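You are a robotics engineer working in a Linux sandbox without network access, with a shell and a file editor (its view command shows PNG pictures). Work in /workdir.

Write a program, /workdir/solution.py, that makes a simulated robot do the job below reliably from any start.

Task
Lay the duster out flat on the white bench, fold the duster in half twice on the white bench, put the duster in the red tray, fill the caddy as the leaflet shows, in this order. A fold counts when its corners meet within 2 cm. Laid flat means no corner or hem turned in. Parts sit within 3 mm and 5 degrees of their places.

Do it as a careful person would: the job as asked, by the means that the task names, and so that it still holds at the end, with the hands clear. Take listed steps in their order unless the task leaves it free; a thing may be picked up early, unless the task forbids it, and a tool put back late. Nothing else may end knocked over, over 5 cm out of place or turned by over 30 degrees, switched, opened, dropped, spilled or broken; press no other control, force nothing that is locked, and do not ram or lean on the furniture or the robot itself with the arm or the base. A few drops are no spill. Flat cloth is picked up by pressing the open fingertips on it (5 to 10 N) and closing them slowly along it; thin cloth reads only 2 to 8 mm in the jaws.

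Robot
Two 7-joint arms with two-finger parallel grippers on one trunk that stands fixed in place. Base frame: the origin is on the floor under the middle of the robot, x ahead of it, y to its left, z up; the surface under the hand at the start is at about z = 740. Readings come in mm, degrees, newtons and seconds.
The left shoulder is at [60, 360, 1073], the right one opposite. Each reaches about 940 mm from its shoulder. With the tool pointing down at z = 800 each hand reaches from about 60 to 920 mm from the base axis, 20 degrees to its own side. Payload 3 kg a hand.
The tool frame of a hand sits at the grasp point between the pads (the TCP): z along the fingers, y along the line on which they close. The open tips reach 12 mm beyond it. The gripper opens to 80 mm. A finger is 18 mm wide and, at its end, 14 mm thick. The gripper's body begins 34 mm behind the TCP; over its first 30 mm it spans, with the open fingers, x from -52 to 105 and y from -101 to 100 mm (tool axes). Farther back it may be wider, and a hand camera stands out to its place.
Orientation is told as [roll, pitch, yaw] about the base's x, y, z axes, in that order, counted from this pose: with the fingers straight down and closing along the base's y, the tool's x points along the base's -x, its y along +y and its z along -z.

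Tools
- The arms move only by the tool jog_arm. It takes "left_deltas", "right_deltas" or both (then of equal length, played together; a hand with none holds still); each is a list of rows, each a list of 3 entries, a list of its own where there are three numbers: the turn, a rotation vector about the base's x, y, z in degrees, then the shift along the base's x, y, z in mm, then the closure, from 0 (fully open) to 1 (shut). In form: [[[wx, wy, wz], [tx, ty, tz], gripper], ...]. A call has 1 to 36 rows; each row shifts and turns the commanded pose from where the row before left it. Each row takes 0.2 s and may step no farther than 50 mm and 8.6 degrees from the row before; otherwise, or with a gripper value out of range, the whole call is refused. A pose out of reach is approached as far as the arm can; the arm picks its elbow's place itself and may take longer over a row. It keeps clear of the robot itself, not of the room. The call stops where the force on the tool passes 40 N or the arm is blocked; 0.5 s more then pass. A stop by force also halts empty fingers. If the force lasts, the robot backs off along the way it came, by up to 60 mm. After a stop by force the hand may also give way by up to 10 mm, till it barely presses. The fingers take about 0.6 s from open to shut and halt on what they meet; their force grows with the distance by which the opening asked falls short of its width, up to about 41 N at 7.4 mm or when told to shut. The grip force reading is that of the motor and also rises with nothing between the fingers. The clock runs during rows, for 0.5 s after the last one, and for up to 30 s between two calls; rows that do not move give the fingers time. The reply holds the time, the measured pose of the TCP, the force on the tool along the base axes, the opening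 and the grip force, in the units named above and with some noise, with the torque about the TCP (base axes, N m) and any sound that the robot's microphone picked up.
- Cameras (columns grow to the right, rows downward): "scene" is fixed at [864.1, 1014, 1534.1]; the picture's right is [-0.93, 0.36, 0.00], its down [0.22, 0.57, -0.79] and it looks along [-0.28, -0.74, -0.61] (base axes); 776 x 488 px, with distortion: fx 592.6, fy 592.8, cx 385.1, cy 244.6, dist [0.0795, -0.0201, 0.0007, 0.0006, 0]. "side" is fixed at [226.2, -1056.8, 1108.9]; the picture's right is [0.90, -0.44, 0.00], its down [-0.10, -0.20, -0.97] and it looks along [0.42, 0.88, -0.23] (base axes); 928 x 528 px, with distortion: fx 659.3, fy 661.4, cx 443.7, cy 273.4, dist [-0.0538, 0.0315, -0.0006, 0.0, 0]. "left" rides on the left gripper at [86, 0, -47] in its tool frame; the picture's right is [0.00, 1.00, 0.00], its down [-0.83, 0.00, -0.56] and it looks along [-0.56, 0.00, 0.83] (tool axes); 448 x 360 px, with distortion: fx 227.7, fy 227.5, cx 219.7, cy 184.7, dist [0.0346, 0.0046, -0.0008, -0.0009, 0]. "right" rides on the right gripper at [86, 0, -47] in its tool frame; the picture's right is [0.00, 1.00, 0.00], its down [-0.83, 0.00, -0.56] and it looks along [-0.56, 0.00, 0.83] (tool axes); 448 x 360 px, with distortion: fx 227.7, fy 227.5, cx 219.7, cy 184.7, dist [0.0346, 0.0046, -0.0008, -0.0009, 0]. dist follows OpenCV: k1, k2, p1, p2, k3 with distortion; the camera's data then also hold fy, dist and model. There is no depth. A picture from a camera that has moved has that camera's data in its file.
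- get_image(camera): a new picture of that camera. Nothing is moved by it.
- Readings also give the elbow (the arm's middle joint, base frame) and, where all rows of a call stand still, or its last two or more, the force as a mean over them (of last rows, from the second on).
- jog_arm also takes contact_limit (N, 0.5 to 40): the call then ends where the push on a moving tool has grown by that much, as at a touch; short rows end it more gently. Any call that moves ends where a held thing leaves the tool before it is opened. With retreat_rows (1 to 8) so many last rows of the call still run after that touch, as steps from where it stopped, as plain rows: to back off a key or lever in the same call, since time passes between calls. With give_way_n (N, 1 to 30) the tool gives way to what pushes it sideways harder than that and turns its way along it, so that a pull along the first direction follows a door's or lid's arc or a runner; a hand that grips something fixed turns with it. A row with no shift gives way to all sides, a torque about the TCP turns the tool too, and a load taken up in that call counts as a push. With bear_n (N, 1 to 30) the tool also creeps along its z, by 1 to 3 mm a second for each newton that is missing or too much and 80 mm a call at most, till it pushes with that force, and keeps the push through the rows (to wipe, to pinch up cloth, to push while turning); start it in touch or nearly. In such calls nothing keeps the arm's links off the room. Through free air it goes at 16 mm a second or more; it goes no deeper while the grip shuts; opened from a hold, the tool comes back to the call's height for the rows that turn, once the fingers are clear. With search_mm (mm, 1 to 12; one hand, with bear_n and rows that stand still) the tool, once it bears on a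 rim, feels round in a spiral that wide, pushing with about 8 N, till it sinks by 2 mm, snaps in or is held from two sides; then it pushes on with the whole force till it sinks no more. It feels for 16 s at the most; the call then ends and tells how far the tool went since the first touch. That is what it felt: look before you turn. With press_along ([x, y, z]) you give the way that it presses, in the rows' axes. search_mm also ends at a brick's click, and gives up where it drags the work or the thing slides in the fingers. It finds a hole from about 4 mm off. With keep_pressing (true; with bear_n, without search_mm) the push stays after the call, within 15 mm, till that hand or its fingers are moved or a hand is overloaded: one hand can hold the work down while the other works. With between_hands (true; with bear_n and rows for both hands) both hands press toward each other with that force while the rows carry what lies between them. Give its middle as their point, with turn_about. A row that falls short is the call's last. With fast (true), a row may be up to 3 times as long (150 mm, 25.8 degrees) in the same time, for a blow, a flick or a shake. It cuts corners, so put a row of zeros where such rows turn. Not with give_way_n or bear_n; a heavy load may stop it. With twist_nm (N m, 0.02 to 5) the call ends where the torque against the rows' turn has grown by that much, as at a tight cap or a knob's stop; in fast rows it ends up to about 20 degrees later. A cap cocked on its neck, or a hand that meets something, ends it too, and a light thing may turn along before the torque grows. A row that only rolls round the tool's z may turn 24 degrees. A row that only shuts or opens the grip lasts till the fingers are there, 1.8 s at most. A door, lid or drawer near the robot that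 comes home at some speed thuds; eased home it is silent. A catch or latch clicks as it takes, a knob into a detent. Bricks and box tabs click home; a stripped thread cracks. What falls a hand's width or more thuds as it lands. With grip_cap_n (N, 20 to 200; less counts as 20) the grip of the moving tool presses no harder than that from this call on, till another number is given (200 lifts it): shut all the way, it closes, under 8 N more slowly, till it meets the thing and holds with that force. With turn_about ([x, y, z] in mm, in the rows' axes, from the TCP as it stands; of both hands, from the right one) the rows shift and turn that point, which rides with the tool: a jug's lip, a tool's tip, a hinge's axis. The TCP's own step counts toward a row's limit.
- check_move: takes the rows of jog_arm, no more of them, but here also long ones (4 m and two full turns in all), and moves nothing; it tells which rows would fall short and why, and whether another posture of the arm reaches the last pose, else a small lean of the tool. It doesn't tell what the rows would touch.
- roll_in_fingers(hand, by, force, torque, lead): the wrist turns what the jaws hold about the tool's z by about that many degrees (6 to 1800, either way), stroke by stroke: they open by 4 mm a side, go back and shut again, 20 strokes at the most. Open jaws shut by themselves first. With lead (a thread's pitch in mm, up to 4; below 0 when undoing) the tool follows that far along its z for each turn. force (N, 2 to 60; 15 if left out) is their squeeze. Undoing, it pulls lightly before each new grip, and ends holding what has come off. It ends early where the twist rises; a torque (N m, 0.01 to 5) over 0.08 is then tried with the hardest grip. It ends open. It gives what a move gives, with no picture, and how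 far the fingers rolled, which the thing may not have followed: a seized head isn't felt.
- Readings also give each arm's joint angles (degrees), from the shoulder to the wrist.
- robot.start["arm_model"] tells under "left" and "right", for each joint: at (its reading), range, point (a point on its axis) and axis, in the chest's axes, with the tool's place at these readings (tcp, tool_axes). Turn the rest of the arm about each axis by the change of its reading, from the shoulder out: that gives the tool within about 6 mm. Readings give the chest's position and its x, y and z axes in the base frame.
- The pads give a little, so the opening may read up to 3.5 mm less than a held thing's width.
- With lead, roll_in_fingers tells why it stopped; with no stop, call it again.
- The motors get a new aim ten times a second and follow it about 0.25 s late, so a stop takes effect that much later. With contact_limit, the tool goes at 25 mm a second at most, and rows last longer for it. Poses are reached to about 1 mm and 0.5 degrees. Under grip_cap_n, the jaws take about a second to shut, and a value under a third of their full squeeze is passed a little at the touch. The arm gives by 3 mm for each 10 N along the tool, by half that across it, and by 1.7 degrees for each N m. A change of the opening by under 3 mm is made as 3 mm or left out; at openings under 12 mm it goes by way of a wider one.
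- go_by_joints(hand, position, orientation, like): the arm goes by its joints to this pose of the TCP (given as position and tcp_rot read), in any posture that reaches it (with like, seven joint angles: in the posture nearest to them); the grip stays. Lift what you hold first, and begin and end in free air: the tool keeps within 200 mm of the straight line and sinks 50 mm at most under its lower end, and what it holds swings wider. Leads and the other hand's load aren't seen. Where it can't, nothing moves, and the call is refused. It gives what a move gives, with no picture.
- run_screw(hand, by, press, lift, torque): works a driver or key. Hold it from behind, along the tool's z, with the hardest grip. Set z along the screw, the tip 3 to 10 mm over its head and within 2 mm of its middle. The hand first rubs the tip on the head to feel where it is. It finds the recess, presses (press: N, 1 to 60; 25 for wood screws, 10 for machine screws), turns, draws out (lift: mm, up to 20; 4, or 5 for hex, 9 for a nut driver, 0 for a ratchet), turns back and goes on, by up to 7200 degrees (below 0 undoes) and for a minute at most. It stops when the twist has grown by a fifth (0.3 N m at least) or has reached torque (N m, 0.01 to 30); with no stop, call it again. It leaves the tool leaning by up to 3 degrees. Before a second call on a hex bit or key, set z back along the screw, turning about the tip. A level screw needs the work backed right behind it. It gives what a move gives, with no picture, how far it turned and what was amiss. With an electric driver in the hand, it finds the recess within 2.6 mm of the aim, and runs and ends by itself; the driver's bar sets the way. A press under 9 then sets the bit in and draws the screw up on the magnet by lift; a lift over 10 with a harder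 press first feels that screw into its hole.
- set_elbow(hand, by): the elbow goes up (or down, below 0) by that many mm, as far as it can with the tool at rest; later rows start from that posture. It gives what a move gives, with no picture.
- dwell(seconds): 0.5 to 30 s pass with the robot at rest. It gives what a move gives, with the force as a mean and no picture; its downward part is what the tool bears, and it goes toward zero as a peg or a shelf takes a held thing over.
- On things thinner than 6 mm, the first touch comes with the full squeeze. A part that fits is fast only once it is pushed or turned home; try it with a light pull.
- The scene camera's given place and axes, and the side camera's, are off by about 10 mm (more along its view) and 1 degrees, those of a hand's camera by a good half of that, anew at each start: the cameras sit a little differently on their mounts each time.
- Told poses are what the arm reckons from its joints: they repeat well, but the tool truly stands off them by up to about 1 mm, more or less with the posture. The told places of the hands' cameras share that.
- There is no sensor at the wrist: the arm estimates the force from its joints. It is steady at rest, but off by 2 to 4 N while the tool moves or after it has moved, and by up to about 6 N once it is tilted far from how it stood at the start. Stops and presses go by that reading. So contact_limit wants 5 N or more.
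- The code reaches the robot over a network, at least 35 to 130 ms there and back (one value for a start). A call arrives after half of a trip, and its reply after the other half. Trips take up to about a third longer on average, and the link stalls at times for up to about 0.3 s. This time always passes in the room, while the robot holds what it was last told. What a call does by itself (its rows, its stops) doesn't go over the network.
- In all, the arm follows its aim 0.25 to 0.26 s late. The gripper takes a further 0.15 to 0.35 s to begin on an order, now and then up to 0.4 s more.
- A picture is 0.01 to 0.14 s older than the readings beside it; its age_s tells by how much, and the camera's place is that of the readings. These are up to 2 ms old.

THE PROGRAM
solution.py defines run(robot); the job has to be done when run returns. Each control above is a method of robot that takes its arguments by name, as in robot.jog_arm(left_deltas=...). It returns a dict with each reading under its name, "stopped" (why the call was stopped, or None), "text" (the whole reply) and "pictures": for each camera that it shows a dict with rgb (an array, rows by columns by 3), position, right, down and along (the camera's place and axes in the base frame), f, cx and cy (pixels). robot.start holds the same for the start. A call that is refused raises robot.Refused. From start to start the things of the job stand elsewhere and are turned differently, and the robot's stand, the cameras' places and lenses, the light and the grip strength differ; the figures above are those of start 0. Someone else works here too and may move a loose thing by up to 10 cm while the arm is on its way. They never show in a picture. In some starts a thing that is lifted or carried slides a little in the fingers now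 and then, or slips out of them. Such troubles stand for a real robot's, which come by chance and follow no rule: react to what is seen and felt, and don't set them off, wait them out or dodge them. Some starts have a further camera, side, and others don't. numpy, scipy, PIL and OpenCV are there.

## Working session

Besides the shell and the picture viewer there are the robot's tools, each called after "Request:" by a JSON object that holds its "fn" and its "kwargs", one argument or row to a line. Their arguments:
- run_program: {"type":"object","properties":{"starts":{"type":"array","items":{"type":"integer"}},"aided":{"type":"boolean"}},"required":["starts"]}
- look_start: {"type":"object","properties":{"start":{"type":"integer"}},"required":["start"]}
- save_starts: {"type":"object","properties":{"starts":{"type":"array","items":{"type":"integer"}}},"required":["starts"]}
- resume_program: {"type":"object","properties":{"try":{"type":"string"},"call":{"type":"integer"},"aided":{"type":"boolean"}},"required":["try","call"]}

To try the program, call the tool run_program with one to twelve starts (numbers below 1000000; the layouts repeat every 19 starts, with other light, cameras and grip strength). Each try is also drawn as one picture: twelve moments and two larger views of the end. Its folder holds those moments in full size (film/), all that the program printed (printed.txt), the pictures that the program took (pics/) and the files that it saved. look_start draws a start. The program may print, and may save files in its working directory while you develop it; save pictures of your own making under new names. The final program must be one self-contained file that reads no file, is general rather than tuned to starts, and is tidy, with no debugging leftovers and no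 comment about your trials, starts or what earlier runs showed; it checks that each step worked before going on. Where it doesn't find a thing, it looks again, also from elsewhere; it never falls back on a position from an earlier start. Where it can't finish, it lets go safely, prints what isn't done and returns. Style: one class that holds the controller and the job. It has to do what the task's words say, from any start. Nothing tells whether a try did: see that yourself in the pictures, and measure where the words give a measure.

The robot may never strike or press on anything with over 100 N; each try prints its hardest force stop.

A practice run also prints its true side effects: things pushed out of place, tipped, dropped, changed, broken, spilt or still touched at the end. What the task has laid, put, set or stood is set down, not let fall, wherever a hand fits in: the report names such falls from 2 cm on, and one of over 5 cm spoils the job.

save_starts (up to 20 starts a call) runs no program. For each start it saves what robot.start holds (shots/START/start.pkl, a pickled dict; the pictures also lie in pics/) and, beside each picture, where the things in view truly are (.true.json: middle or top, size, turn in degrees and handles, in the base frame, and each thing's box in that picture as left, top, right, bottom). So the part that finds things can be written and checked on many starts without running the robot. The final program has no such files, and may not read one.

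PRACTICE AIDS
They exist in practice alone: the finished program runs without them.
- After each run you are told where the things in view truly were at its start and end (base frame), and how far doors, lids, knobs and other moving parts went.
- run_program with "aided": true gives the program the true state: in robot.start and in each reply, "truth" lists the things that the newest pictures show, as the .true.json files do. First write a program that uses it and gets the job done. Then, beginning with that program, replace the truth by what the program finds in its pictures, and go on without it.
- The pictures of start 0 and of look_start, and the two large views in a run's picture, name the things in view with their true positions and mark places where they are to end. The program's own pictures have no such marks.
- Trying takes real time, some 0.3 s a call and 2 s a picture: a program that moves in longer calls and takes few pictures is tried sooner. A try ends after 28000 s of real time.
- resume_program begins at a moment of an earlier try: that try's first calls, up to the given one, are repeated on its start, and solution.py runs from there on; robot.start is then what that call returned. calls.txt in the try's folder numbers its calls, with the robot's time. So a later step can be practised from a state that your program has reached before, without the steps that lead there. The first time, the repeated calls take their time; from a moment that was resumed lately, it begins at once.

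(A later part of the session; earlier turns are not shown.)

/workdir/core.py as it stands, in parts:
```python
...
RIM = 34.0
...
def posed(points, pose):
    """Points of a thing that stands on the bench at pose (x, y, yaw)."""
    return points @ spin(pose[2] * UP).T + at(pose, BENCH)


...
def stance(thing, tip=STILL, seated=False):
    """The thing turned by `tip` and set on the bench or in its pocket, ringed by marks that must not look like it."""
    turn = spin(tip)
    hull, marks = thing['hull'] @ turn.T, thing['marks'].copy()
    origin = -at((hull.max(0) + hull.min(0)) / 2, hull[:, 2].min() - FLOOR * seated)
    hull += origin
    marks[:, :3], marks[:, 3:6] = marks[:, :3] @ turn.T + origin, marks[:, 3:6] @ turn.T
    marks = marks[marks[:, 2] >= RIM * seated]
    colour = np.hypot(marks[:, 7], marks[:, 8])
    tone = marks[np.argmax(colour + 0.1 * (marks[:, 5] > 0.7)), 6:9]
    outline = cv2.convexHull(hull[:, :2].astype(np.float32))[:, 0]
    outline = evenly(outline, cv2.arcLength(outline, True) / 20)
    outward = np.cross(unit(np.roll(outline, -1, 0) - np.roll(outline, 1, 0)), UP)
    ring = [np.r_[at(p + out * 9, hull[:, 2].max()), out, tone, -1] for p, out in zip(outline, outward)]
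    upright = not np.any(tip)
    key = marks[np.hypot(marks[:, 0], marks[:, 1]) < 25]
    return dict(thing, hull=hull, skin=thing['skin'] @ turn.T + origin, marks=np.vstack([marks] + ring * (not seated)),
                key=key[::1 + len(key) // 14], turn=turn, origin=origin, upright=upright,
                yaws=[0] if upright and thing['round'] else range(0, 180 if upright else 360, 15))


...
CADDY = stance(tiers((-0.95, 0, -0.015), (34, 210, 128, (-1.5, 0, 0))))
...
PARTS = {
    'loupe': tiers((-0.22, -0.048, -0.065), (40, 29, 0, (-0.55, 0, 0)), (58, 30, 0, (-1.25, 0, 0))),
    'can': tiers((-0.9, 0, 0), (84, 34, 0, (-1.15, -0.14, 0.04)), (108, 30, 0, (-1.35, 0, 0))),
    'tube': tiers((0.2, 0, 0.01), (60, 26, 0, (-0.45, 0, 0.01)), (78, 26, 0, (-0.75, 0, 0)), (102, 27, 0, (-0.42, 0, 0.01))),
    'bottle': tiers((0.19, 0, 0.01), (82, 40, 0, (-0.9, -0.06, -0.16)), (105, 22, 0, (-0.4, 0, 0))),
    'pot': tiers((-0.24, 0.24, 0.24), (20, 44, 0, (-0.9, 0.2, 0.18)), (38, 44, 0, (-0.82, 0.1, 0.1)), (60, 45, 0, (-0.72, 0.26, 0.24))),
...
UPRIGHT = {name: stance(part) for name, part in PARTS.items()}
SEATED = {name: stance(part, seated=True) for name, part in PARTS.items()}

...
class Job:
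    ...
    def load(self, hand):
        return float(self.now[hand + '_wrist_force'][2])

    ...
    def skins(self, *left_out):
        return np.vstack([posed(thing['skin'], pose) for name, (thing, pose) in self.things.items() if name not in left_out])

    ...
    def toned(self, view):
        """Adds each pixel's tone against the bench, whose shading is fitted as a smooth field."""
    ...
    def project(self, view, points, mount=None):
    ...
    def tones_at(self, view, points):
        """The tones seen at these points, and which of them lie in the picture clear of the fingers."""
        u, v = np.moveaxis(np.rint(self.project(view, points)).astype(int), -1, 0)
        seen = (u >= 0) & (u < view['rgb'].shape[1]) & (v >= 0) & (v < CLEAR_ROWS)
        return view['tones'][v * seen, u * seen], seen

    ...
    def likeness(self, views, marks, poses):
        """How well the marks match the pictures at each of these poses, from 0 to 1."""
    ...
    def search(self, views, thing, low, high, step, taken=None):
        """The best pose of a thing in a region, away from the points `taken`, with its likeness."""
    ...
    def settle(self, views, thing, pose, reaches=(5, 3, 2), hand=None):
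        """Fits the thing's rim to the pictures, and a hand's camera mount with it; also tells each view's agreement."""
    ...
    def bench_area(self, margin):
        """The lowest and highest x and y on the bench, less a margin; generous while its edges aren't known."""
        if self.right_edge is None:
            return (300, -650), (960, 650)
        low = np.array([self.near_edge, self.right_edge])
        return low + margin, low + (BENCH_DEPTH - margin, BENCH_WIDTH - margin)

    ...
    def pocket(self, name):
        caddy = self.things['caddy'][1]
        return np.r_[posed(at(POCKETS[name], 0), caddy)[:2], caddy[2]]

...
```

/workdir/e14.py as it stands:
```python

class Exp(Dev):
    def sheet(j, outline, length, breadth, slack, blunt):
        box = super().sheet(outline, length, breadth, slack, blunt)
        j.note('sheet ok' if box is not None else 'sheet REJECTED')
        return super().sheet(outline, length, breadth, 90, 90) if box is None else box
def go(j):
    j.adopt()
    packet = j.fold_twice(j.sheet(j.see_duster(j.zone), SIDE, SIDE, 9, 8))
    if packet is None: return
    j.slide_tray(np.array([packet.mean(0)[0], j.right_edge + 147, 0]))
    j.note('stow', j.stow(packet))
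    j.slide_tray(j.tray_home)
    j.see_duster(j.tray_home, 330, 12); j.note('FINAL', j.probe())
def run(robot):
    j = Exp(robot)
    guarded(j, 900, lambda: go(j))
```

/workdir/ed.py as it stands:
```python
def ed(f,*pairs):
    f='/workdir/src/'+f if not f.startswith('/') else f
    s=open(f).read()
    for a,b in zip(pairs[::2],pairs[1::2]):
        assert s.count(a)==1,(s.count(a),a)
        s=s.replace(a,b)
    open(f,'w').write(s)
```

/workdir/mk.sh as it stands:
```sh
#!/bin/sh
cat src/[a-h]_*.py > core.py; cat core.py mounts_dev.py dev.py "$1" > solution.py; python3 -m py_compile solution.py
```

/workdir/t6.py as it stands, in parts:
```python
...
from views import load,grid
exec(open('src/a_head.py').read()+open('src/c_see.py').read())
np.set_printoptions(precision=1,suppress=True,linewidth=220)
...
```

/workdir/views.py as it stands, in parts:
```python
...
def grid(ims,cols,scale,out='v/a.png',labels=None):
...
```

View /workdir/v/a.png

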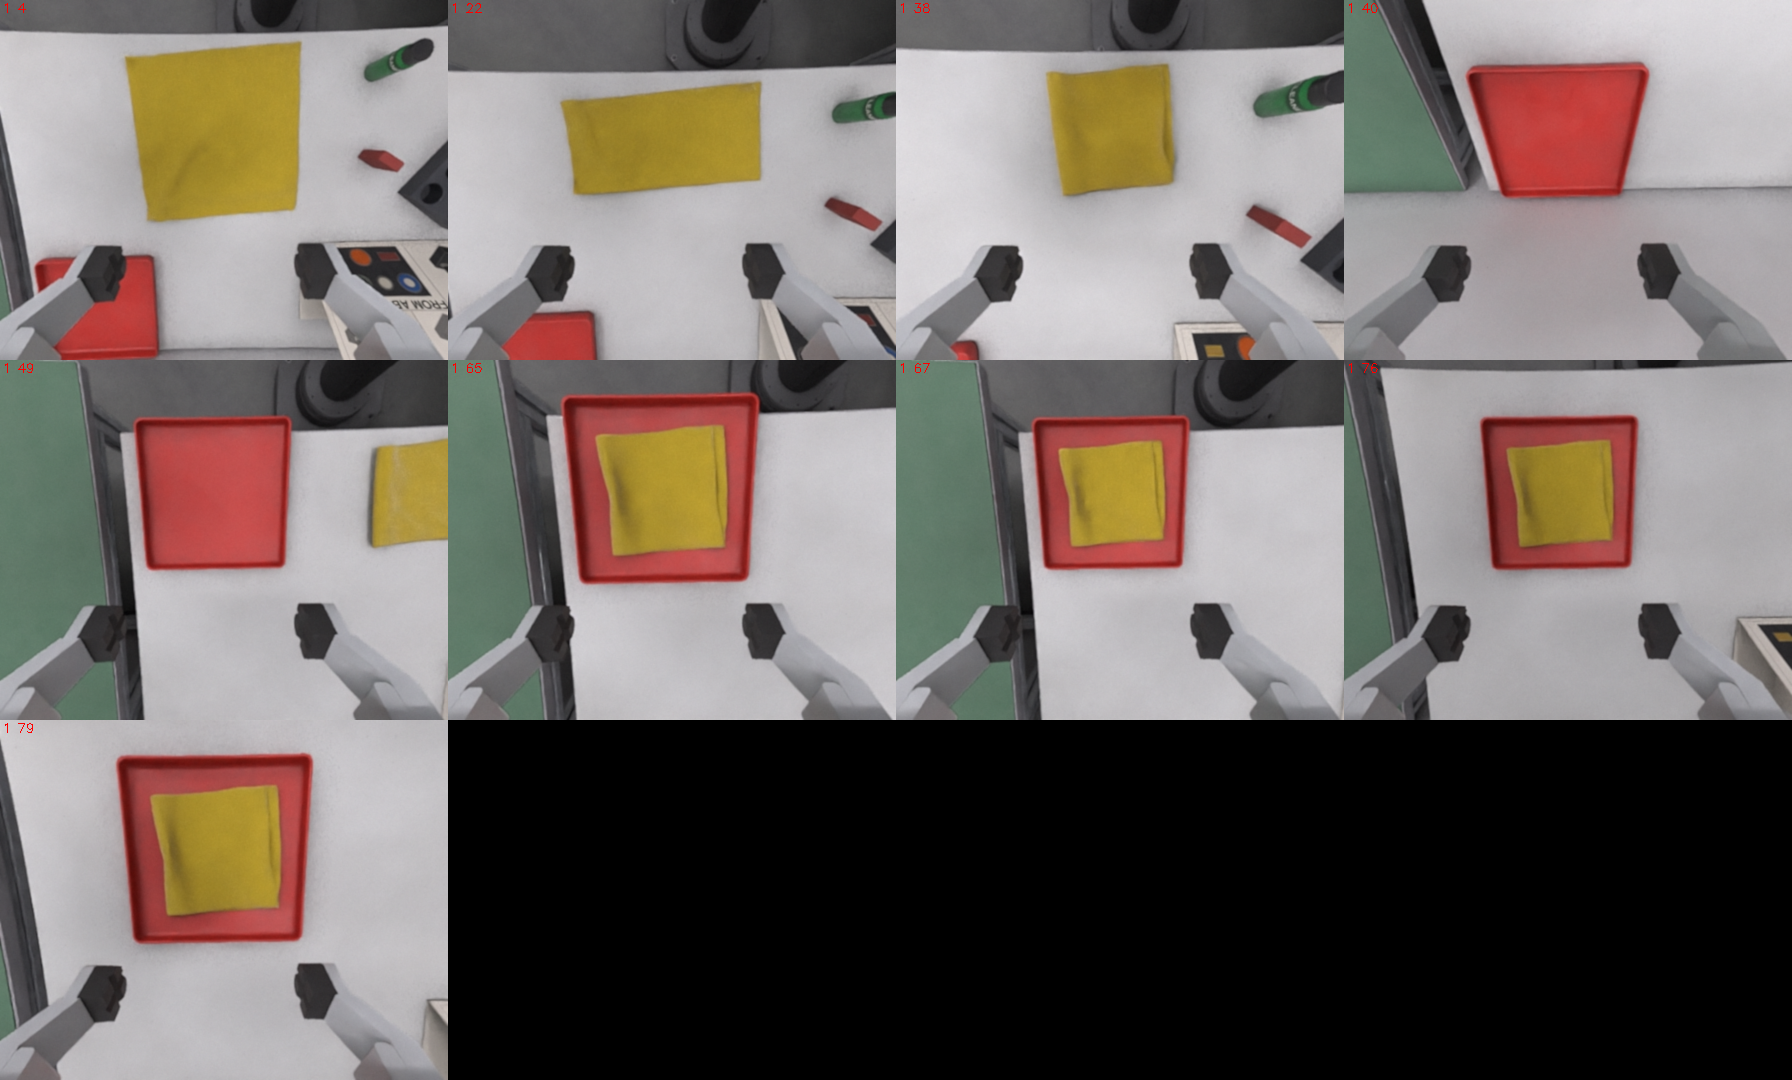

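```bash
cd /workdir && cat runs/019_start1/log.txt | grep -E "\] (press|closed|right joints|STOP|pinched)" | cut -c1-200; cat runs/019_start1/printed.txt | head; sed -n '136,175p' runs/019_start1/calls.txt | tr '\n' ';'; grep -h -B3 -A2 STOP runs/016_start*/log.txt | grep -v TRUE | cut -c1-190 | head -90
```

```text
[  2 243.3|   8] right joints [-6.0, 17.0, 22.0, 86.0, 0.0, 102.0, 16.0]
[  8 251.9|  28] press {'left': (np.float64(755.1), np.float64(-7.2)), 'right': (np.float64(755.2), np.float64(-7.0))}
[  9 253.1|  31] press {'left': (np.float64(754.9), np.float64(-3.9)), 'right': (np.float64(755.0), np.float64(-3.5))}
[ 10 254.3|  34] press {'left': (np.float64(754.8), np.float64(-2.0)), 'right': (np.float64(754.9), np.float64(-1.4))}
[ 11 255.4|  37] press {'left': (np.float64(754.8), np.float64(-2.1)), 'right': (np.float64(754.9), np.float64(-1.4))}
[ 13 259.0|  51] closed {'left': (np.float64(755.3), np.float64(-1.0)), 'right': (np.float64(755.3), np.float64(-0.9))}
[ 14 259.9|  54] pinched {'left': 2.7, 'right': 2.1}
[ 18 269.3|  94] right joints [-54.0, -18.0, 51.0, 160.0, 39.0, 40.0, -130.0]
[ 26 282.6| 123] press {'right': (np.float64(754.6), np.float64(-7.0))}
[ 27 283.8| 128] press {'right': (np.float64(754.1), np.float64(-2.1))}
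[ 28 285.0| 134] press {'right': (np.float64(754.5), np.float64(-6.8))}
[ 29 285.8| 138] STOP stopped in row 2 (right hand): the force on the tool passed its limit at 40 N (the reading [ 477. -381.  755.] [-0.4, 1.5, -0.3]
[ 29 285.8| 138] press {'right': (np.float64(754.8), np.float64(-8.3))}
[ 30 287.3| 144] STOP stopped in row 3 (right hand): the force on the tool passed its limit at 40 N (the reading [ 477. -381.  754.] [-0.7, 1.0, 1.5]
[ 31 289.7| 155] closed {'right': (np.float64(754.0), np.float64(-2.1))}
[ 32 290.9| 160] pinched {'right': 5.4}
[ 36 299.4| 197] right joints [15.0, 5.0, 19.0, 142.0, -3.0, 34.0, 32.0]
[ 52 328.1| 271] press {'right': (np.float64(755.5), np.float64(-3.9))}
[ 53 329.2| 279] press {'right': (np.float64(755.4), np.float64(-2.9))}
[ 54 330.4| 286] press {'right': (np.float64(755.3), np.float64(-2.8))}
[ 55 331.6| 294] press {'right': (np.float64(755.0), np.float64(1.9))}
[ 56 334.5| 316] closed {'right': (np.float64(755.3), np.float64(2.6))}
[ 57 335.9| 331] pinched {'right': 8.4}
[ 61 345.8| 392] right joints [-114.0, -26.0, 92.0, 146.0, 43.0, 41.0, -56.0]
[ 77 367.5| 452] right joints [-0.0, 16.0, -1.0, 97.0, -0.0, 92.0, -1.0]
136 242.5 s get_image;137 243.3 s jog_arm;138 244.3 s jog_arm;139 244.3 s get_image;140 244.4 s check_move;141 245.2 s jog_arm;142 250.0 s jog_arm;143 251.9 s jog_arm;144 253.1 s jog_arm;145 254.3 s jog_arm;146 255.4 s jog_arm;147 256.6 s jog_arm;148 259.0 s jog_arm;149 259.9 s jog_arm;150 264.5 s jog_arm;151 266.4 s jog_arm;152 267.5 s jog_arm;153 269.3 s jog_arm;154 271.6 s jog_arm;155 273.6 s go_by_joints;156 277.0 s jog_arm;157 277.1 s get_image;158 277.1 s check_move;159 277.9 s jog_arm;160 280.9 s jog_arm;161 282.6 s jog_arm;162 283.8 s jog_arm;163 285.0 s jog_arm;164 285.8 s jog_arm;165 287.3 s jog_arm;166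 289.7 s jog_arm;167 290.9 s jog_arm;168 295.5 s jog_arm;169 297.3 s jog_arm;170 298.3 s jog_arm;171 299.4 s jog_arm;172 301.7 s jog_arm;173 301.8 s get_image;174 304.9 s jog_arm;175 305.0 s get_image;[ 70 119.6| 361] press {'left': (np.float64(754.5), np.float64(-1.2)), 'right': (np.float64(753.8), np.float64(0.2))}
[ 71 128.6| 395] closed {'left': (np.float64(754.9), np.float64(1.1)), 'right': (np.float64(754.2), np.float64(-2.7))}
[ 72 129.3| 400] pinched {'left': 3.5, 'right': 4.0}
[ 74 134.3| 423] STOP stopped in row 9 (right hand): the force on the tool changed by as much as was asked; the  [ 460. -394. 1110.] [-0.6, 0.3, -1.5]
[ 74 134.3| 423] stretched 348
[ 78 145.2| 476] left joints [8.0, 49.0, 35.0, 81.0, -22.0, 52.0, -47.0]
--
[ 88 161.2| 512] press {'left': (np.float64(753.5), np.float64(-1.9)), 'right': (np.float64(755.8), np.float64(-0.8))}
[ 89 164.1| 523] closed {'left': (np.float64(754.0), np.float64(0.4)), 'right': (np.float64(756.0), np.float64(-4.0))}
[ 90 164.8| 526] pinched {'left': 2.5, 'right': 2.5}
[ 92 168.5| 544] STOP stopped in row 3 (left hand): the force on the tool changed by as much as was asked; the c [ 459. -339. 1111.] [-1.7, 2.2, 1.6]
[ 92 168.5| 544] stretched 238
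[ 96 178.8| 593] left joints [12.0, 53.0, 31.0, 72.0, -20.0, 56.0, -48.0]
--
[102 189.2| 612] press {'left': (np.float64(754.7), np.float64(-5.3)), 'right': (np.float64(755.2), np.float64(-4.9))}
[103 190.4| 615] press {'left': (np.float64(754.5), np.float64(-3.2)), 'right': (np.float64(755.0), np.float64(-2.6))}
[104 191.5| 618] press {'left': (np.float64(754.4), np.float64(-0.4)), 'right': (np.float64(754.9), np.float64(-0.1))}
[105 193.4| 625] STOP stopped in row 7 (right hand): the force on the tool passed its limit at 40 N (the reading [ 407. -334.  756.] [0.5, 0.3, 1.3]
[105 193.4| 625] closed {'left': (np.float64(756.9), np.float64(-8.9)), 'right': (np.float64(755.9), np.float64(-7.2))}
[106 194.1| 628] pinched {'left': 2.2, 'right': 0.0}
--
[138 250.1| 781] press {'left': (np.float64(755.3), np.float64(-2.9)), 'right': (np.float64(754.7), np.float64(-4.3))}
[139 251.2| 787] press {'left': (np.float64(755.2), np.float64(-0.7)), 'right': (np.float64(754.6), np.float64(-2.0))}
[140 252.4| 790] press {'left': (np.float64(755.2), np.float64(-1.2)), 'right': (np.float64(754.4), np.float64(2.9))}
[142 255.5| 801] STOP stopped in row 8 (right hand): the force on the tool passed its limit at 40 N (the reading [ 396. -384.  755.] [0.0, 0.1, 1.0]
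[142 255.5| 801] closed {'left': (np.float64(756.0), np.float64(-9.4)), 'right': (np.float64(754.9), np.float64(-8.8))}
[143 256.3| 804] pinched {'left': 2.0, 'right': 2.5}
--
[163 296.9| 897] press {'left': (np.float64(754.7), np.float64(-6.5)), 'right': (np.float64(755.5), np.float64(-5.8))}
[164 298.0| 900] press {'left': (np.float64(754.5), np.float64(-3.3)), 'right': (np.float64(755.1), np.float64(-3.1))}
[165 299.2| 903] press {'left': (np.float64(754.4), np.float64(-0.8)), 'right': (np.float64(755.0), np.float64(0.1))}
[166 301.2| 910] STOP stopped in row 8 (right hand): the force on the tool passed its limit at 40 N (the reading [ 401. -384.  755.] [-0.3, 0.7, 2.9]
[166 301.2| 910] closed {'left': (np.float64(754.9), np.float64(-7.8)), 'right': (np.float64(755.1), np.float64(-5.0))}
[167 302.0| 913] pinched {'left': 1.8, 'right': 0.0}
--
[208 375.6|1082] press {'left': (np.float64(754.9), np.float64(-9.3)), 'right': (np.float64(755.1), np.float64(-5.0))}
[209 376.8|1086] press {'left': (np.float64(754.6), np.float64(-7.1)), 'right': (np.float64(754.5), np.float64(-3.1))}
[210 377.9|1090] press {'left': (np.float64(754.2), np.float64(-4.2)), 'right': (np.float64(754.7), np.float64(-6.2))}
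[211 379.0|1094] STOP stopped in row 3 (right hand): the force on the tool passed its limit at 40 N (the reading [ 347. -341.  754.] [-1.1, 0.5, 2.1]
[211 379.0|1094] press {'left': (np.float64(754.2), np.float64(-7.6)), 'right': (np.float64(754.5), np.float64(-6.6))}
[212 380.3|1099] STOP stopped in row 3 (right hand): the force on the tool passed its limit at 40 N (the reading [ 348. -342.  755.] [-0.7, -0.2, -0.2]
[213 380.9|1101] STOP stopped in row 1 (right hand): the force on the tool passed its limit at 40 N (the reading [ 348. -341.  754.] [-0.9, 4.4, 19.3]
[213 380.9|1101] closed {'left': (np.float64(754.2), np.float64(-7.7)), 'right': (np.float64(754.2), np.float64(10.6))}
[214 382.1|1104] STOP stopped in row 1 (left hand): the held thing left the tool; the commanded pose is now the  [ 348. -341.  773.] [-2.6, 0.6, -1.0]
[214 382.1|1104] pinched {'left': 1.8, 'right': 0.0}
[218 387.3|1115] left joints [45.0, 6.0, 10.0, 143.0, 10.0, 23.0, -47.0]
--
[259 464.7|1277] press {'left': (np.float64(754.7), np.float64(-1.5)), 'right': (np.float64(754.9), np.float64(-4.1))}
[260 465.9|1280] press {'left': (np.float64(754.8), np.float64(-2.2)), 'right': (np.float64(754.7), np.float64(-3.0))}
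[261 467.0|1284] press {'left': (np.float64(754.6), np.float64(0.3)), 'right': (np.float64(754.6), np.float64(-1.7))}
[262 468.5|1290] STOP stopped in row 5 (right hand): the force on the tool passed its limit at 40 N (the reading [ 382. -356.  755.] [-0.8, -0.5, 4.2]
[262 468.5|1290] closed {'left': (np.float64(755.4), np.float64(-4.4)), 'right': (np.float64(754.9), np.float64(-2.2))}
[263 469.8|1295] pinched {'left': 0.0, 'right': 2.2}
--
[281 496.5|1349] press {'left': (np.float64(754.3), np.float64(-6.1)), 'right': (np.float64(754.5), np.float64(-0.7))}
[282 497.7|1353] press {'left': (np.float64(754.1), np.float64(-1.0)), 'right': (np.float64(754.5), np.float64(-2.2))}
[283 498.8|1356] press {'left': (np.float64(754.1), np.float64(-0.8)), 'right': (np.float64(754.5), np.float64(-1.0))}
[284 500.2|1360] STOP stopped in row 5 (right hand): the force on the tool passed its limit at 40 N (the reading [ 367. -346.  755.] [-0.5, 1.7, 1.3]
[284 500.2|1360] closed {'left': (np.float64(754.7), np.float64(-7.9)), 'right': (np.float64(755.2), np.float64(-9.6))}
[285 501.5|1365] pinched {'left': 2.5, 'right': 0.0}
--
[304 535.9|1419] press {'left': (np.float64(754.7), np.float64(-5.7)), 'right': (np.float64(755.1), np.float64(-6.6))}
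[305 537.0|1424] press {'left': (np.float64(754.5), np.float64(-3.3)), 'right': (np.float64(754.9), np.float64(-2.2))}
[306 538.2|1427] press {'left': (np.float64(754.4), np.float64(-1.2)), 'right': (np.float64(754.7), np.float64(-0.1))}
[307 540.0|1436] STOP stopped in row 7 (right hand): the force on the tool passed its limit at 40 N (the reading [ 377. -343.  756.] [0.4, 2.0, 0.0]
[307 540.0|1436] closed {'left': (np.float64(754.8), np.float64(-6.0)), 'right': (np.float64(755.8), np.float64(-8.9))}
[308 541.5|1442] pinched {'left': 2.2, 'right': 2.2}
--
[327 577.2|1530] press {'left': (np.float64(754.5), np.float64(-4.6)), 'right': (np.float64(754.8), np.float64(-3.6))}
[328 578.4|1533] press {'left': (np.float64(754.5), np.float64(-2.8)), 'right': (np.float64(754.7), np.float64(-1.8))}
[329 579.5|1536] press {'left': (np.float64(754.4), np.float64(-0.2)), 'right': (np.float64(754.6), np.float64(0.5))}
[330 581.5|1543] STOP stopped in row 8 (right hand): the force on the tool passed its limit at 40 N (the reading [ 394. -360.  756.] [-3.0, 2.2, 0.4]
[330 581.5|1543] closed {'left': (np.float64(754.8), np.float64(-9.0)), 'right': (np.float64(756.1), np.float64(-8.9))}
[331 582.3|1546] pinched {'left': 2.5, 'right': 2.5}
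--
[373 657.3|1714] press {'left': (np.float64(754.4), np.float64(-3.0)), 'right': (np.float64(754.8), np.float64(-1.1))}
[374 658.5|1717] press {'left': (np.float64(754.3), np.float64(-0.5)), 'right': (np.float64(754.8), np.float64(-2.9))}
[375 659.6|1719] press {'left': (np.float64(754.3), np.float64(-0.8)), 'right': (np.float64(754.7), np.float64(1.3))}
[376 661.2|1726] STOP stopped in row 6 (right hand): the force on the tool passed its limit at 40 N (the reading [ 376. -367.  756.] [-3.1, -0.7, -0.3]
[376 661.2|1726] closed {'left': (np.float64(754.6), np.float64(-5.6)), 'right': (np.float64(756.3), np.float64(-8.6))}
[377 662.1|1730] pinched {'left': 2.2, 'right': 0.0}
--
[416 720.2|1853] press {'left': (np.float64(754.7), np.float64(-4.7)), 'right': (np.float64(754.9), np.float64(-5.0))}
[417 721.4|1856] press {'left': (np.float64(754.6), np.float64(-3.0)), 'right': (np.float64(754.8), np.float64(-4.2))}
[418 722.6|1859] press {'left': (np.float64(754.5), np.float64(-1.2)), 'right': (np.float64(754.6), np.float64(0.7))}
[419 724.7|1867] STOP stopped in row 8 (right hand): the force on the tool passed its limit at 40 N (the reading [ 394. -354.  756.] [-2.0, 1.0, 0.4]
[419 724.7|1867] closed {'left': (np.float64(755.1), np.float64(-8.0)), 'right': (np.float64(755.5), np.float64(-8.5))}
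[420 725.5|1869] pinched {'left': 2.2, 'right': 2.5}
--
[457 800.0|2075] press {'left': (np.float64(756.2), np.float64(-1.6)), 'right': (np.float64(756.4), np.float64(-0.4))}
```

```bash
cd /workdir && for d in runs/01[0-6]_*; do n=$(grep -c "left the tool" $d/log.txt 2>/dev/null); p=$(grep -c "pinched" $d/log.txt); [ "$n" != "0" ] && echo "$d slips $n of $p: $(grep -h -B1 'left the tool' $d/log.txt | grep -v '^--' | sed 's/the commanded pose is now the//; s/np.float64//g' | cut -c1-130 | head -8)"; done | head -90; grep -h "\] part" runs/016_*/log.txt | awk '{print $(NF-1)}' | sort -n | tr '\n' ' '
```

```text
runs/010_start18 slips 1 of 12: [ 78 166.9| 798] pinched {'right': 1.9}
[ 79 170.4| 821] STOP stopped in row 16 (right hand): the held thing left the tool;  measured
runs/010_start9 slips 1 of 12: [ 91 191.4|1020] STOP stopped in row 13 (right hand): the force on the tool passed its limit at 40 N (the readings are fro
[ 94 195.9|1056] STOP stopped in row 1 (right hand): the held thing left the tool;  measured 
runs/012_start4 slips 2 of 6: [ 39 103.8| 363] DO T area 0.43 8.0 22.0 [[644.0, -64.0], [477.0, -305.0]]
[ 42 118.2| 407] STOP stopped in row 4 (left hand): the held thing left the tool;  measured o
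[ 64 174.9| 636] pinched {'left': 2.5, 'right': 4.7}
[ 66 181.3| 668] STOP stopped in row 9 (left hand): the held thing left the tool;  measured o
runs/012_start7 slips 2 of 15: [ 29  77.5| 242] DO H area 0.49 8.0 8.0 [[461.0, -364.0], [658.0, -559.0]]
[ 33  87.2| 264] STOP stopped in row 1 (left hand): the held thing left the tool;  measured o
[ 79 216.4| 734] DO T area 0.42 8.0 22.0 [[647.0, -183.0], [540.0, -437.0]]
[ 82 224.2| 754] STOP stopped in row 4 (right hand): the held thing left the tool;  measured 
runs/015_start10 slips 1 of 7: [ 82 142.8| 500] pinched {'left': 12.4, 'right': 4.0}
[ 84 150.0| 536] STOP stopped in row 14 (left hand): the held thing left the tool;  [ 535. -434. 1109.] [0.8, -1.1, -0.9]
runs/015_start16 slips 1 of 0: [ 50  77.9| 179] gripped 29.2 [-0.6, -2.2, 4.6]
[ 51  79.8| 185] STOP stopped in row 7 (left hand): the held thing left the tool;   [485. 348. 955.] [0.4, -1.1, -0.7]
runs/015_start2 slips 1 of 9: [171 333.3|1184] press right bias -0.9 [ 516.1 -269.4  757.2] [0.3, 3.2, 9.4]
[173 336.3|1199] STOP stopped in row 1 (right hand): the held thing left the tool;  [ 535. -286.  774.] [-0.6, 1.5, -3.3]
runs/015_start9 slips 1 of 10: [ 67 111.3| 391] press left bias 1.0 [ 366.9 -245.6  755.7] [-1.1, 1.7, 9.8]
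[ 68 113.4| 403] STOP stopped in row 4 (left hand): the held thing left the tool;   [ 368. -247.  757.] [0.7, 1.9, 1.5]
runs/016_start0 slips 1 of 29: [213 380.9|1101] closed {'left': ((754.2), (-7.7)), 'right': ((754.2), (10.6))}
[214 382.1|1104] STOP stopped in row 1 (left hand): the held thing left the tool;   [ 348. -341.  773.] [-2.6, 0.6, -1.0]
runs/016_start1 slips 3 of 27: [110 193.1| 575] closed {'left': ((755.3), (-0.5)), 'right': ((755.0), (0.2))}
[111 194.1| 579] STOP stopped in row 1 (left hand): the held thing left the tool;   [ 481. -392.  771.] [-0.9, -2.1, 0.9]
[375 699.9|1847] closed {'left': ((756.1), (-3.0)), 'right': ((755.2), (-1.1))}
[376 700.9|1851] STOP stopped in row 1 (left hand): the held thing left the tool;   [ 706. -324.  772.] [-1.4, -0.3, -1.0]
[500 956.1|2668] pinched {'left': 1.8, 'right': 8.1}
[501 958.3|2680] STOP stopped in row 8 (left hand): the held thing left the tool;   [ 552. -397. 1023.] [-1.6, 0.0, 0.3]
runs/016_start10 slips 3 of 22: [190 384.9|1278] closed {'left': ((754.1), (-2.2)), 'right': ((755.2), (1.2))}
[191 385.9|1283] STOP stopped in row 1 (right hand): the held thing left the tool;  [ 510. -348.  771.] [1.7, -0.9, 0.9]
[251 492.7|1581] press {'left': ((755.0), (-1.2)), 'right': ((755.0), (-2.2))}
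[253 497.8|1600] STOP stopped in row 4 (left hand): the held thing left the tool;   [ 688. -466.  755.] [0.3, -1.0, 2.0]
[394 795.6|2574] closed {'left': ((754.7), (-0.6)), 'right': ((756.3), (-2.9))}
[395 796.7|2579] STOP stopped in row 1 (right hand): the held thing left the tool;  [ 754. -122.  773.] [1.4, 0.5, 0.4]
runs/016_start12 slips 1 of 25: [198 373.6|1107] closed {'left': ((755.2), (8.2)), 'right': ((755.4), (-3.6))}
[199 374.5|1110] STOP stopped in row 1 (left hand): the held thing left the tool;   [ 430. -380.  773.] [1.3, -0.3, -0.3]
runs/016_start13 slips 2 of 27: [181 349.9|1124] closed {'left': ((760.5), (6.5)), 'right': ((755.5), (-1.4))}
[182 350.9|1128] STOP stopped in row 1 (right hand): the held thing left the tool;  [ 426. -390.  773.] [0.7, 0.0, -1.5]
[247 469.9|1435] closed {'left': ((755.5), (-0.2)), 'right': ((755.3), (-1.1))}
[248 470.9|1437] STOP stopped in row 1 (left hand): the held thing left the tool;   [709. -80. 773.] [0.2, 0.4, -0.1]
runs/016_start5 slips 2 of 29: [314 567.4|1449] closed {'left': ((755.3), (-1.2)), 'right': ((754.7), (18.2))}
[315 568.3|1452] STOP stopped in row 1 (right hand): the held thing left the tool;  [ 454. -363.  772.] [2.1, -1.6, 1.3]
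[404 729.3|1825] closed {'left': ((755.0), (-0.5)), 'right': ((755.2), (-7.4))}
[405 730.2|1829] STOP stopped in row 1 (right hand): the held thing left the tool;  [ 456. -362.  772.] [-0.4, -1.0, 1.6]
runs/016_start8 slips 1 of 23: [259 548.0|1806] press {'left': ((755.5), (-2.0)), 'right': ((755.0), (0.0))}
[261 552.1|1823] STOP stopped in row 5 (right hand): the held thing left the tool;  [ 523. -220.  756.] [-0.6, 0.4, 1.0]
0.36 0.39 0.4 0.4 0.42 0.44 0.44 0.45 0.45 0.45 0.45 0.46 0.46 0.46 0.47 0.48 0.49 0.49 0.49 0.5 0.51 0.52 0.52 0.52 0.52 0.52 0.53 0.53 0.53 0.53 0.53 0.54 0.54 0.54 0.54 0.54 0.57 0.57 0.57 0.57 0.57 0.57 0.59 0.59 0.59 0.61 0.61 0.62 0.62 0.63 0.63 0.63 0.64 0.65 0.66 0.67 0.68 0.68 0.68 0.68 0.69 0.69 0.7 0.7 0.7 0.71 0.71 0.71 0.72 0.73 0.74 0.74 0.74 0.74 0.75 0.75 0.75 0.75 0.76 0.78 0.79 0.8 0.81 0.81 
```

```bash
cd /workdir && grep -v -E "joints|part " runs/015_start16/log.txt | sed 's/np.float64//g; s/np.int64//g' | cut -c1-170 | sed -n '1,60p'
```

```text
[  4   3.3|  10] hunt left [298. 515.  90.] 0.5
[  4   3.3|  10] hunt right [ 546. -327.   90.] 0.77
[ 17  21.4|  61] SHORT {'left': ([231.0, 531.0, 1041.0], [239.0, 504.0, 1032.0]), 'right': ([536.0, -299.0, 1020.0], [546.0, -312.0, 999.0])} ['row 9 (row 9: joint 2, 4 a
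[ 19  21.4|  68] caddy [282.5 514.4  89.1] [0.95  nan 1.   0.67 0.78 0.85] [  1.5  30.8 -11.9   2.9  -0.2   0.6]
[ 19  21.4|  69] tray [ 548.2 -322.3   90. ] [0.92 0.87 0.75 0.88 0.94 0.95] [-0.2  4.7  4.7  0.4 -0.4 -0.4] edges 358 -588
[ 19  21.4|  72] SURVEY edges 0 2 {'caddy': [-301.5, 298.4], 'tray': [0.2, 2.7], 'block': [7.1, 9.7], 'bottle': [9.0, 6.1], 'brush': [1.6, -4.2], 'loupe': [8.8, 1.4], 'ca
[ 22  30.0|  84] left unwound [30.0, -30.0, -10.0, 146.0, -6.0, 63.0, -65.0]
[ 26  34.4|  94] take loupe 180 -10 0.79 [ 11.9   0.4 -30.1] [0.8] err [20.7  1.7 15.7]
[ 29  39.2| 100] gripped 0.0 [0.8, -2.6, -1.2]
[ 31  42.4| 105] PUT loupe False [(16.5, 180, 180, -10)]
[ 37  50.5| 128] hunt left [586. 222.  77.] 0.58
[ 43  63.3| 154] caddy [585.  217.1  81.5] [0.99 0.84 0.71 1.   0.69 0.99] [ 1.5  6.7 -3.2  0.6 -0.5 -0.4]
[ 47  72.7| 173] take can 195 0 0.56 [1.3 0.3 9.8] [0.88] err [  2.2   1.4 -48.7]
[ 50  77.9| 179] gripped 29.2 [-0.6, -2.2, 4.6]
[ 51  79.8| 185] STOP stopped in row 7 (left hand): the held thing left the tool; the commanded pose is now the  [485. 348. 955.] [0.4, -1.1, -0.7]
[ 53  82.4| 188] PUT can False [(17.5, 195, 195, 0)]
[ 59  90.8| 211] hunt left [586. 222.  79.] 0.64
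[ 65 103.6| 235] caddy [584.8 216.8  81.4] [0.99 0.84 0.7  1.   0.74 1.  ] [ 2.6  7.4 -4.   0.6 -0.7 -0.3]
[ 73 119.5| 265] take tube 195 0 0.34 [  1.9   0.6 -25. ] [0.69] err [  2.9   1.2 -45.1]
[ 76 124.3| 271] gripped 26.5 [0.9, -1.1, 0.1]
[ 78 126.9| 281] caddy 195 [ 0.3  0.7 -0.4] [0.93] err [ 1.1  1.5 -1. ] pocket err [1.4 0.9]
[ 81 133.6| 294] STOP stopped in row 9 (left hand): the force on the tool changed by as much as was asked; the c [624. 234. 835.] [0.3, -0.6, 0.0]
[ 81 133.6| 294] seat tube [ 1.4 -0.3  0.3] [0.3, -0.6, 0.0] 26.5
[ 83 136.0| 298] PUT tube True [(17.5, 195, 195, 0)]
[ 87 139.9| 306] take bottle 135 0 0.61 [ 1.5 -1.2 -7.8] [0.96] err [ 2.9 -0.9 67.9]
[ 90 144.6| 314] gripped 21.5 [-0.1, -1.3, 7.4]
[ 92 148.0| 325] caddy 135 [ 0.7 -1.2  0.4] [0.98] err [ 1.8  0.3 -0.6] pocket err [ 2.6 -0.2]
[ 95 156.5| 344] STOP stopped in row 8 (left hand): the force on the tool changed by as much as was asked; the c [632. 286. 842.] [1.9, -1.9, -1.2]
[ 95 156.5| 344] seat bottle [ 0.8 -0.4  3.9] [1.9, -1.9, -1.2] 21.5
[ 97 159.1| 347] PUT bottle True [(17.5, 135, 135, 0)]
[101 162.2| 356] take loupe 135 0 0.77 [ 0.7 -1.4 57.7] [0.88] err [ 3.1 -0.2 31. ]
[104 167.3| 362] gripped 29.5 [0.2, -0.2, 0.2]
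[106 170.9| 374] caddy 135 [0.5 1.1 0.1] [0.97] err [ 2.3  1.4 -0.5] pocket err [1.6 1.2]
[108 177.6| 387] STOP stopped in row 7 (left hand): the force on the tool changed by as much as was asked; the c [608. 133. 817.] [-0.8, -2.9, 0.6]
[109 181.4| 396] STOP stopped in row 3 (left hand): it sank and bears again, or is held from two sides; the comm [607. 131. 791.] [-0.4, -2.1, -0.4]
[109 181.4| 396] searched [-0.9 -2.6 -0.4] time: 181.4
left_position: [607.3, 131.4, 790.6]
left_tcp_rot: [0.5, 0.6, -44.8]
left_wrist_force: [-0.4, -2.1, -0.4]
left_mean force: [-1.36, -2.81, 2.61]
left_torque: [0.35, -0.05, 0.18]
left_grip_w
[110 182.7| 401] STOP stopped in row 2 (left hand): the force on the tool changed by as much as was asked; the c [607. 131. 791.] [-0.4, -2.0, -0.7]
[110 182.7| 401] seat loupe [-0.9 -2.6 -0.4] [-0.4, -2.0, -0.7] 29.5
[112 185.9| 405] PUT loupe True [(17.5, 135, 135, 0)]
[116 190.3| 414] take can 135 0 0.02 [-22.2   6.7   2.2] [0.33] err [-87.2 -83.7 -28.8]
[118 192.1| 418] PUT can False [(17.5, 135, 135, 0)]
[124 199.9| 437] hunt left [590. 222.  81.] 0.62
[130 212.8| 466] caddy [584.8 216.8  81.5] [0.9  0.82 0.89 0.99 0.68 0.99] [ 1.5  6.  -4.3  0.5 -0.5 -0.4]
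[134 219.8| 480] take can 135 0 0.3 [-2.2  0.2 63.7] [0.62] err [-10.2  17.2 -63.8]
[137 224.0| 485] gripped 0.0 [-0.2, -0.3, 0.1]
[139 226.7| 488] PUT can False [(17.5, 135, 135, 0)]
[145 235.0| 509] hunt left [742. 644.   0.] 0.54
[151 247.8| 533] caddy [745.5 638.2  -5.1] [ nan 0.91 0.8   nan  nan 0.89] [-16.2  -3.5  -6.2   0.1   0.5   3.6]
[155 256.0| 546] take can 180 0 0.01 [-11.4  -8.4 -88.1] [nan] err [ -65.8 -227.1  -82.8]
[157 257.8| 548] PUT can False [(17.5, 180, 180, 0)]
[159 264.9| 558] left unwound [30.0, -30.0, -10.0, 147.0, -5.0, 63.0, -66.0]
[165 272.7| 576] hunt left [578. 219.  77.] 0.62
[171 285.5| 600] caddy [585.  216.9  81.5] [0.9  0.77 0.89 0.95 0.56 0.98] [ 2.   6.  -3.7  0.5 -0.5 -0.4]
[179 302.0| 630] take can 135 0 0.01 [-15.   19.7  16.9] [nan] err [-73.1 -73.8 -28.9]
```

```bash
cd /workdir && python3 - <<'E'
from ed import ed
ed('a_head.py', "SEATED = {name", "LYING = {name: [stance(part, tip) for tip in [(0, 90, 0), (90, 0, 0)][:2 - part['round']]] for name, part in PARTS.items()}\nSEATED = {name")
E
./mk.sh e14.py; cat > t12.py <<'E'
import glob,time,numpy as np,cv2
from views import load,grid
exec(open('core.py').read())
V=[v for v in load('runs/015_start16') if v['camera']=='left' and 118<v['n']<=130]
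J=Job.__new__(Job); J.mount={'left':np.array([1.5,6.7,-3.2,.6,-.5,-.4])}
T=V[-1]['truth']; B=T['white bench_top']['top']; J.near_edge=B[0]-340; J.right_edge=B[1]-590
V=[J.toned(v) for v in V]
print(T['contact cleaner can'])
c=T['cleaning caddy']; J.things={'caddy':(CADDY,np.r_[c['centre'][:2],c['yaw']])}
low,high=J.bench_area(5)
print('caddy',J.search(V[:3],CADDY,*J.bench_area(60),16), J.search(V,CADDY,*J.bench_area(60),16), J.things['caddy'][1])
J.things['caddy']=CADDY,np.array([584.8,216.8,81.5])
for n in PARTS: print(n,'seated',J.likeness(V[3:],SEATED[n]['marks'],J.pocket(n)[None]).round(2),J.likeness(V,SEATED[n]['marks'],J.pocket(n)[None]).round(2))
for n in ('tube','bottle','loupe'): J.things[n]=SEATED[n],J.pocket(n)
for n in PARTS:
    t=time.time()
    print(n,[(p.round().tolist(),round(s,2)) for p,s in (J.search(V,th,low,high,6,J.skins()) for th in [UPRIGHT[n]]+LYING[n])],round(time.time()-t,1))
p,s=J.search(V,LYING['can'][0],low,high,6,J.skins()); q,a=J.settle(V,LYING['can'][0],p); print(q,a)
ims=[]
for v in V:
    im=v['rgb'].copy()
    for x in J.project(v,posed(LYING['can'][0]['hull'],q)): cv2.circle(im,tuple(int(y) for y in x),0,(255,0,0),-1)
    ims.append(im)
grid(ims,3,1.0)
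E
python3 t12.py
```

```text
{'name': 'contact cleaner can', 'centre': [417.0, 446.0, 757.0], 'size': [34.0, 34.0, 108.0], 'yaw': 30.0, 'tilt': 90, 'foot_top_z': [736.0, 778.0]}
caddy (array([588.4, 222. ,  82.2]), np.float64(0.5833189622632371)) (array([583.6, 222. ,  84. ]), np.float64(0.5780039255053089)) [584. 216. -98.]
loupe seated [0.01] [0.01]
can seated [0.23] [0.23]
tube seated [0.02] [0.02]
bottle seated [0.01] [0.01]
pot seated [0.] [0.]
block seated [0.] [0.]
brush seated [0.] [0.]
loupe [([915.0, 225.0, 0.0], np.float64(0.17)), ([364.0, 486.0, 185.0], np.float64(0.34))] 0.7
can [([403.0, 469.0, 0.0], np.float64(0.31)), ([415.0, 451.0, 120.0], np.float64(0.31))] 1.0
tube [([562.0, 54.0, 0.0], np.float64(0.19)), ([549.0, 63.0, 143.0], np.float64(0.35))] 1.0
bottle [([467.0, 187.0, 0.0], np.float64(0.1)), ([805.0, 469.0, 122.0], np.float64(0.17))] 0.9
pot [([595.0, 392.0, 0.0], np.float64(0.55)), ([588.0, 393.0, 41.0], np.float64(0.37))] 0.7
block [([455.0, 535.0, 155.0], np.float64(0.66)), ([456.0, 541.0, 149.0], np.float64(0.52)), ([456.0, 543.0, 205.0], np.float64(0.51))] 1.6
brush [([464.0, 229.0, 146.0], np.float64(0.62)), ([507.0, 4.0, 278.0], np.float64(0.47)), ([510.0, -10.0, 11.0], np.float64(0.44))] 1.7
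[417.31386162 447.73424529 120.34196832] [       nan 0.78873239 0.64516129 0.66666667 0.75       0.75384615]
```

View /workdir/v/a.png

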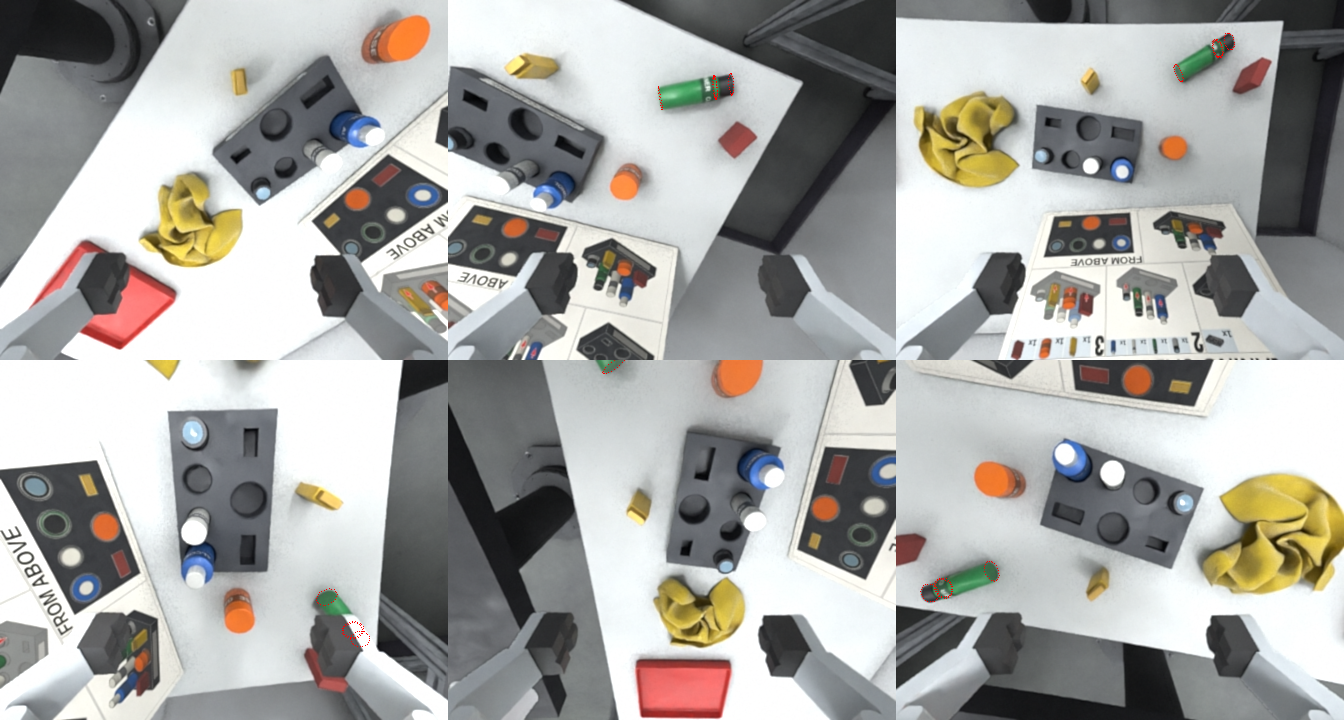

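```bash
cd /workdir && python3 - <<'E'
from ed import ed
ed('a_head.py', "    marks = marks[marks[:, 2] >= RIM * seated]\n", "    marks[:, 6] += 0.5 * (np.maximum(marks[:, 5], 0) - thing['marks'][:, 5])\n    marks = marks[marks[:, 2] >= RIM * seated]\n")
E
./mk.sh e14.py; cat > t12.py <<'E'
import glob,time,numpy as np,cv2
from views import load,grid
exec(open('core.py').read())
V=[v for v in load('runs/015_start16') if v['camera']=='left' and 118<v['n']<=130]
J=Job.__new__(Job); J.mount={'left':np.array([1.5,6.7,-3.2,.6,-.5,-.4])}
T=V[-1]['truth']; B=T['white bench_top']['top']; J.near_edge=B[0]-340; J.right_edge=B[1]-590
V=[J.toned(v) for v in V]
low,high=J.bench_area(5)
J.things={'caddy':(CADDY,np.array([584.8,216.8,81.5-180]))}
for n in PARTS: print(n,'seated',J.likeness(V[3:],SEATED[n]['marks'],J.pocket(n)[None]).round(2),J.likeness(V,SEATED[n]['marks'],J.pocket(n)[None]).round(2))
for n in ('tube','bottle','loupe'): J.things[n]=SEATED[n],J.pocket(n)
for n in PARTS:
    t=time.time(); o=[]
    for th in [UPRIGHT[n]]+LYING[n]:
        p,s=J.search(V,th,low,high,6,J.skins()); q,a=J.settle(V,th,p); o.append((q.round().tolist(),round(float(s),2),round(float(np.nanmean(a)),2)))
    print(n,o,round(time.time()-t,1))
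E
python3 t12.py 2>&1 | grep -v Warn
```

```text
  p,s=J.search(V,th,low,high,6,J.skins()); q,a=J.settle(V,th,p); o.append((q.round().tolist(),round(float(s),2),round(float(np.nanmean(a)),2)))
loupe seated [0.68] [0.64]
can seated [0.27] [0.18]
tube seated [0.54] [0.54]
bottle seated [0.44] [0.42]
pot seated [0.] [0.]
block seated [0.] [0.]
brush seated [0.] [0.]
loupe [([913.0, 223.0, 18.0], 0.17, 0.57), ([365.0, 24.0, 191.0], 0.37, nan)] 1.1
can [([409.0, 463.0, -63.0], 0.31, 0.61), ([417.0, 448.0, 120.0], 0.35, 0.72)] 1.3
tube [([560.0, 55.0, -26.0], 0.19, 0.55), ([733.0, 355.0, 93.0], 0.37, 0.87)] 1.2
bottle [([472.0, 180.0, 3.0], 0.1, 0.5), ([818.0, 307.0, 160.0], 0.14, 0.44)] 1.1
pot [([589.0, 391.0, 12.0], 0.55, 0.84), ([593.0, 392.0, 20.0], 0.42, 0.57)] 0.9
block [([458.0, 532.0, 159.0], 0.66, 0.87), ([445.0, 543.0, 158.0], 0.56, 0.78), ([452.0, 545.0, 212.0], 0.53, 0.46)] 1.8
brush [([466.0, 229.0, 142.0], 0.62, 0.69), ([595.0, -81.0, 181.0], 0.44, 0.61), ([660.0, -33.0, 361.0], 0.4, 0.52)] 2.1
```

```bash
cd /workdir && cat >> t12.py <<'E'
th=LYING['can'][0]; q=np.array([417,447,120.])
for v in V[1:3]+V[5:]:
    m=th['marks']; m=m[(m[:,5]>0.8)&(m[:,9]>0)]
    t,s=J.tones_at(v,posed(m[:,:3],q))
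    print([(int(a[0]),b.round(2).tolist()) for a,b in zip(m[1::3],t[1::3].astype(float))], m[1,6:9])
    print(J.likeness([v],th['marks'],q[None]), J.likeness([v],UPRIGHT['can']['marks'],np.array([[409,463,0.]])))
E
python3 t12.py 2>&1 | tail -6;  grep -h "\] part" runs/016_*/log.txt | sed 's/.*part //' | awk '{a[$1]=a[$1]" "$(NF-1)} END{for(k in a) print k,a[k]}'
```

```text
[(-45, [-0.42, -0.16, 0.04]), (-28, [-0.35, -0.14, 0.04]), (-12, [-0.68, -0.25, 0.05]), (4, [-0.72, -0.21, 0.05]), (21, [-0.82, -0.09, 0.02]), (36, [-1.1, -0.03, 0.01]), (48, [-1.05, 0.0, -0.0])] [-0.65 -0.14  0.04]
[0.37261704] [0.17770495]
[(-45, [-0.56, -0.18, 0.04]), (-28, [-0.77, -0.26, 0.06]), (-12, [-0.71, -0.22, 0.05]), (4, [-0.67, -0.18, 0.04]), (21, [-0.53, -0.06, 0.02]), (36, [-0.94, -0.05, 0.01]), (48, [-0.96, -0.0, -0.0])] [-0.65 -0.14  0.04]
[0.30551594] [0.28749159]
[(-45, [-0.73, -0.22, 0.05]), (-28, [-0.64, -0.22, 0.05]), (-12, [-0.56, -0.2, 0.05]), (4, [-0.6, -0.23, 0.05]), (21, [-0.22, -0.04, 0.01]), (36, [-0.96, -0.12, 0.02]), (48, [-0.79, 0.0, -0.0])] [-0.65 -0.14  0.04]
[0.27356199] [0.22108961]
can  0.42 0.44 0.46 0.45 0.53 0.47 0.45 0.45 0.53 0.46 0.51 0.49
block  0.8 0.74 0.79 0.63 0.63 0.74 0.81 0.81 0.69 0.67 0.66 0.76
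loupe  0.57 0.7 0.69 0.68 0.71 0.65 0.75 0.75 0.68 0.73 0.75 0.78
pot  0.74 0.48 0.68 0.57 0.59 0.7 0.36 0.53 0.54 0.68 0.4 0.71
tube  0.49 0.59 0.5 0.49 0.4 0.44 0.52 0.46 0.57 0.53 0.52 0.39
brush  0.54 0.54 0.64 0.72 0.74 0.52 0.61 0.7 0.71 0.75 0.57 0.54
bottle  0.62 0.59 0.45 0.63 0.53 0.52 0.52 0.62 0.61 0.57 0.54 0.57
```

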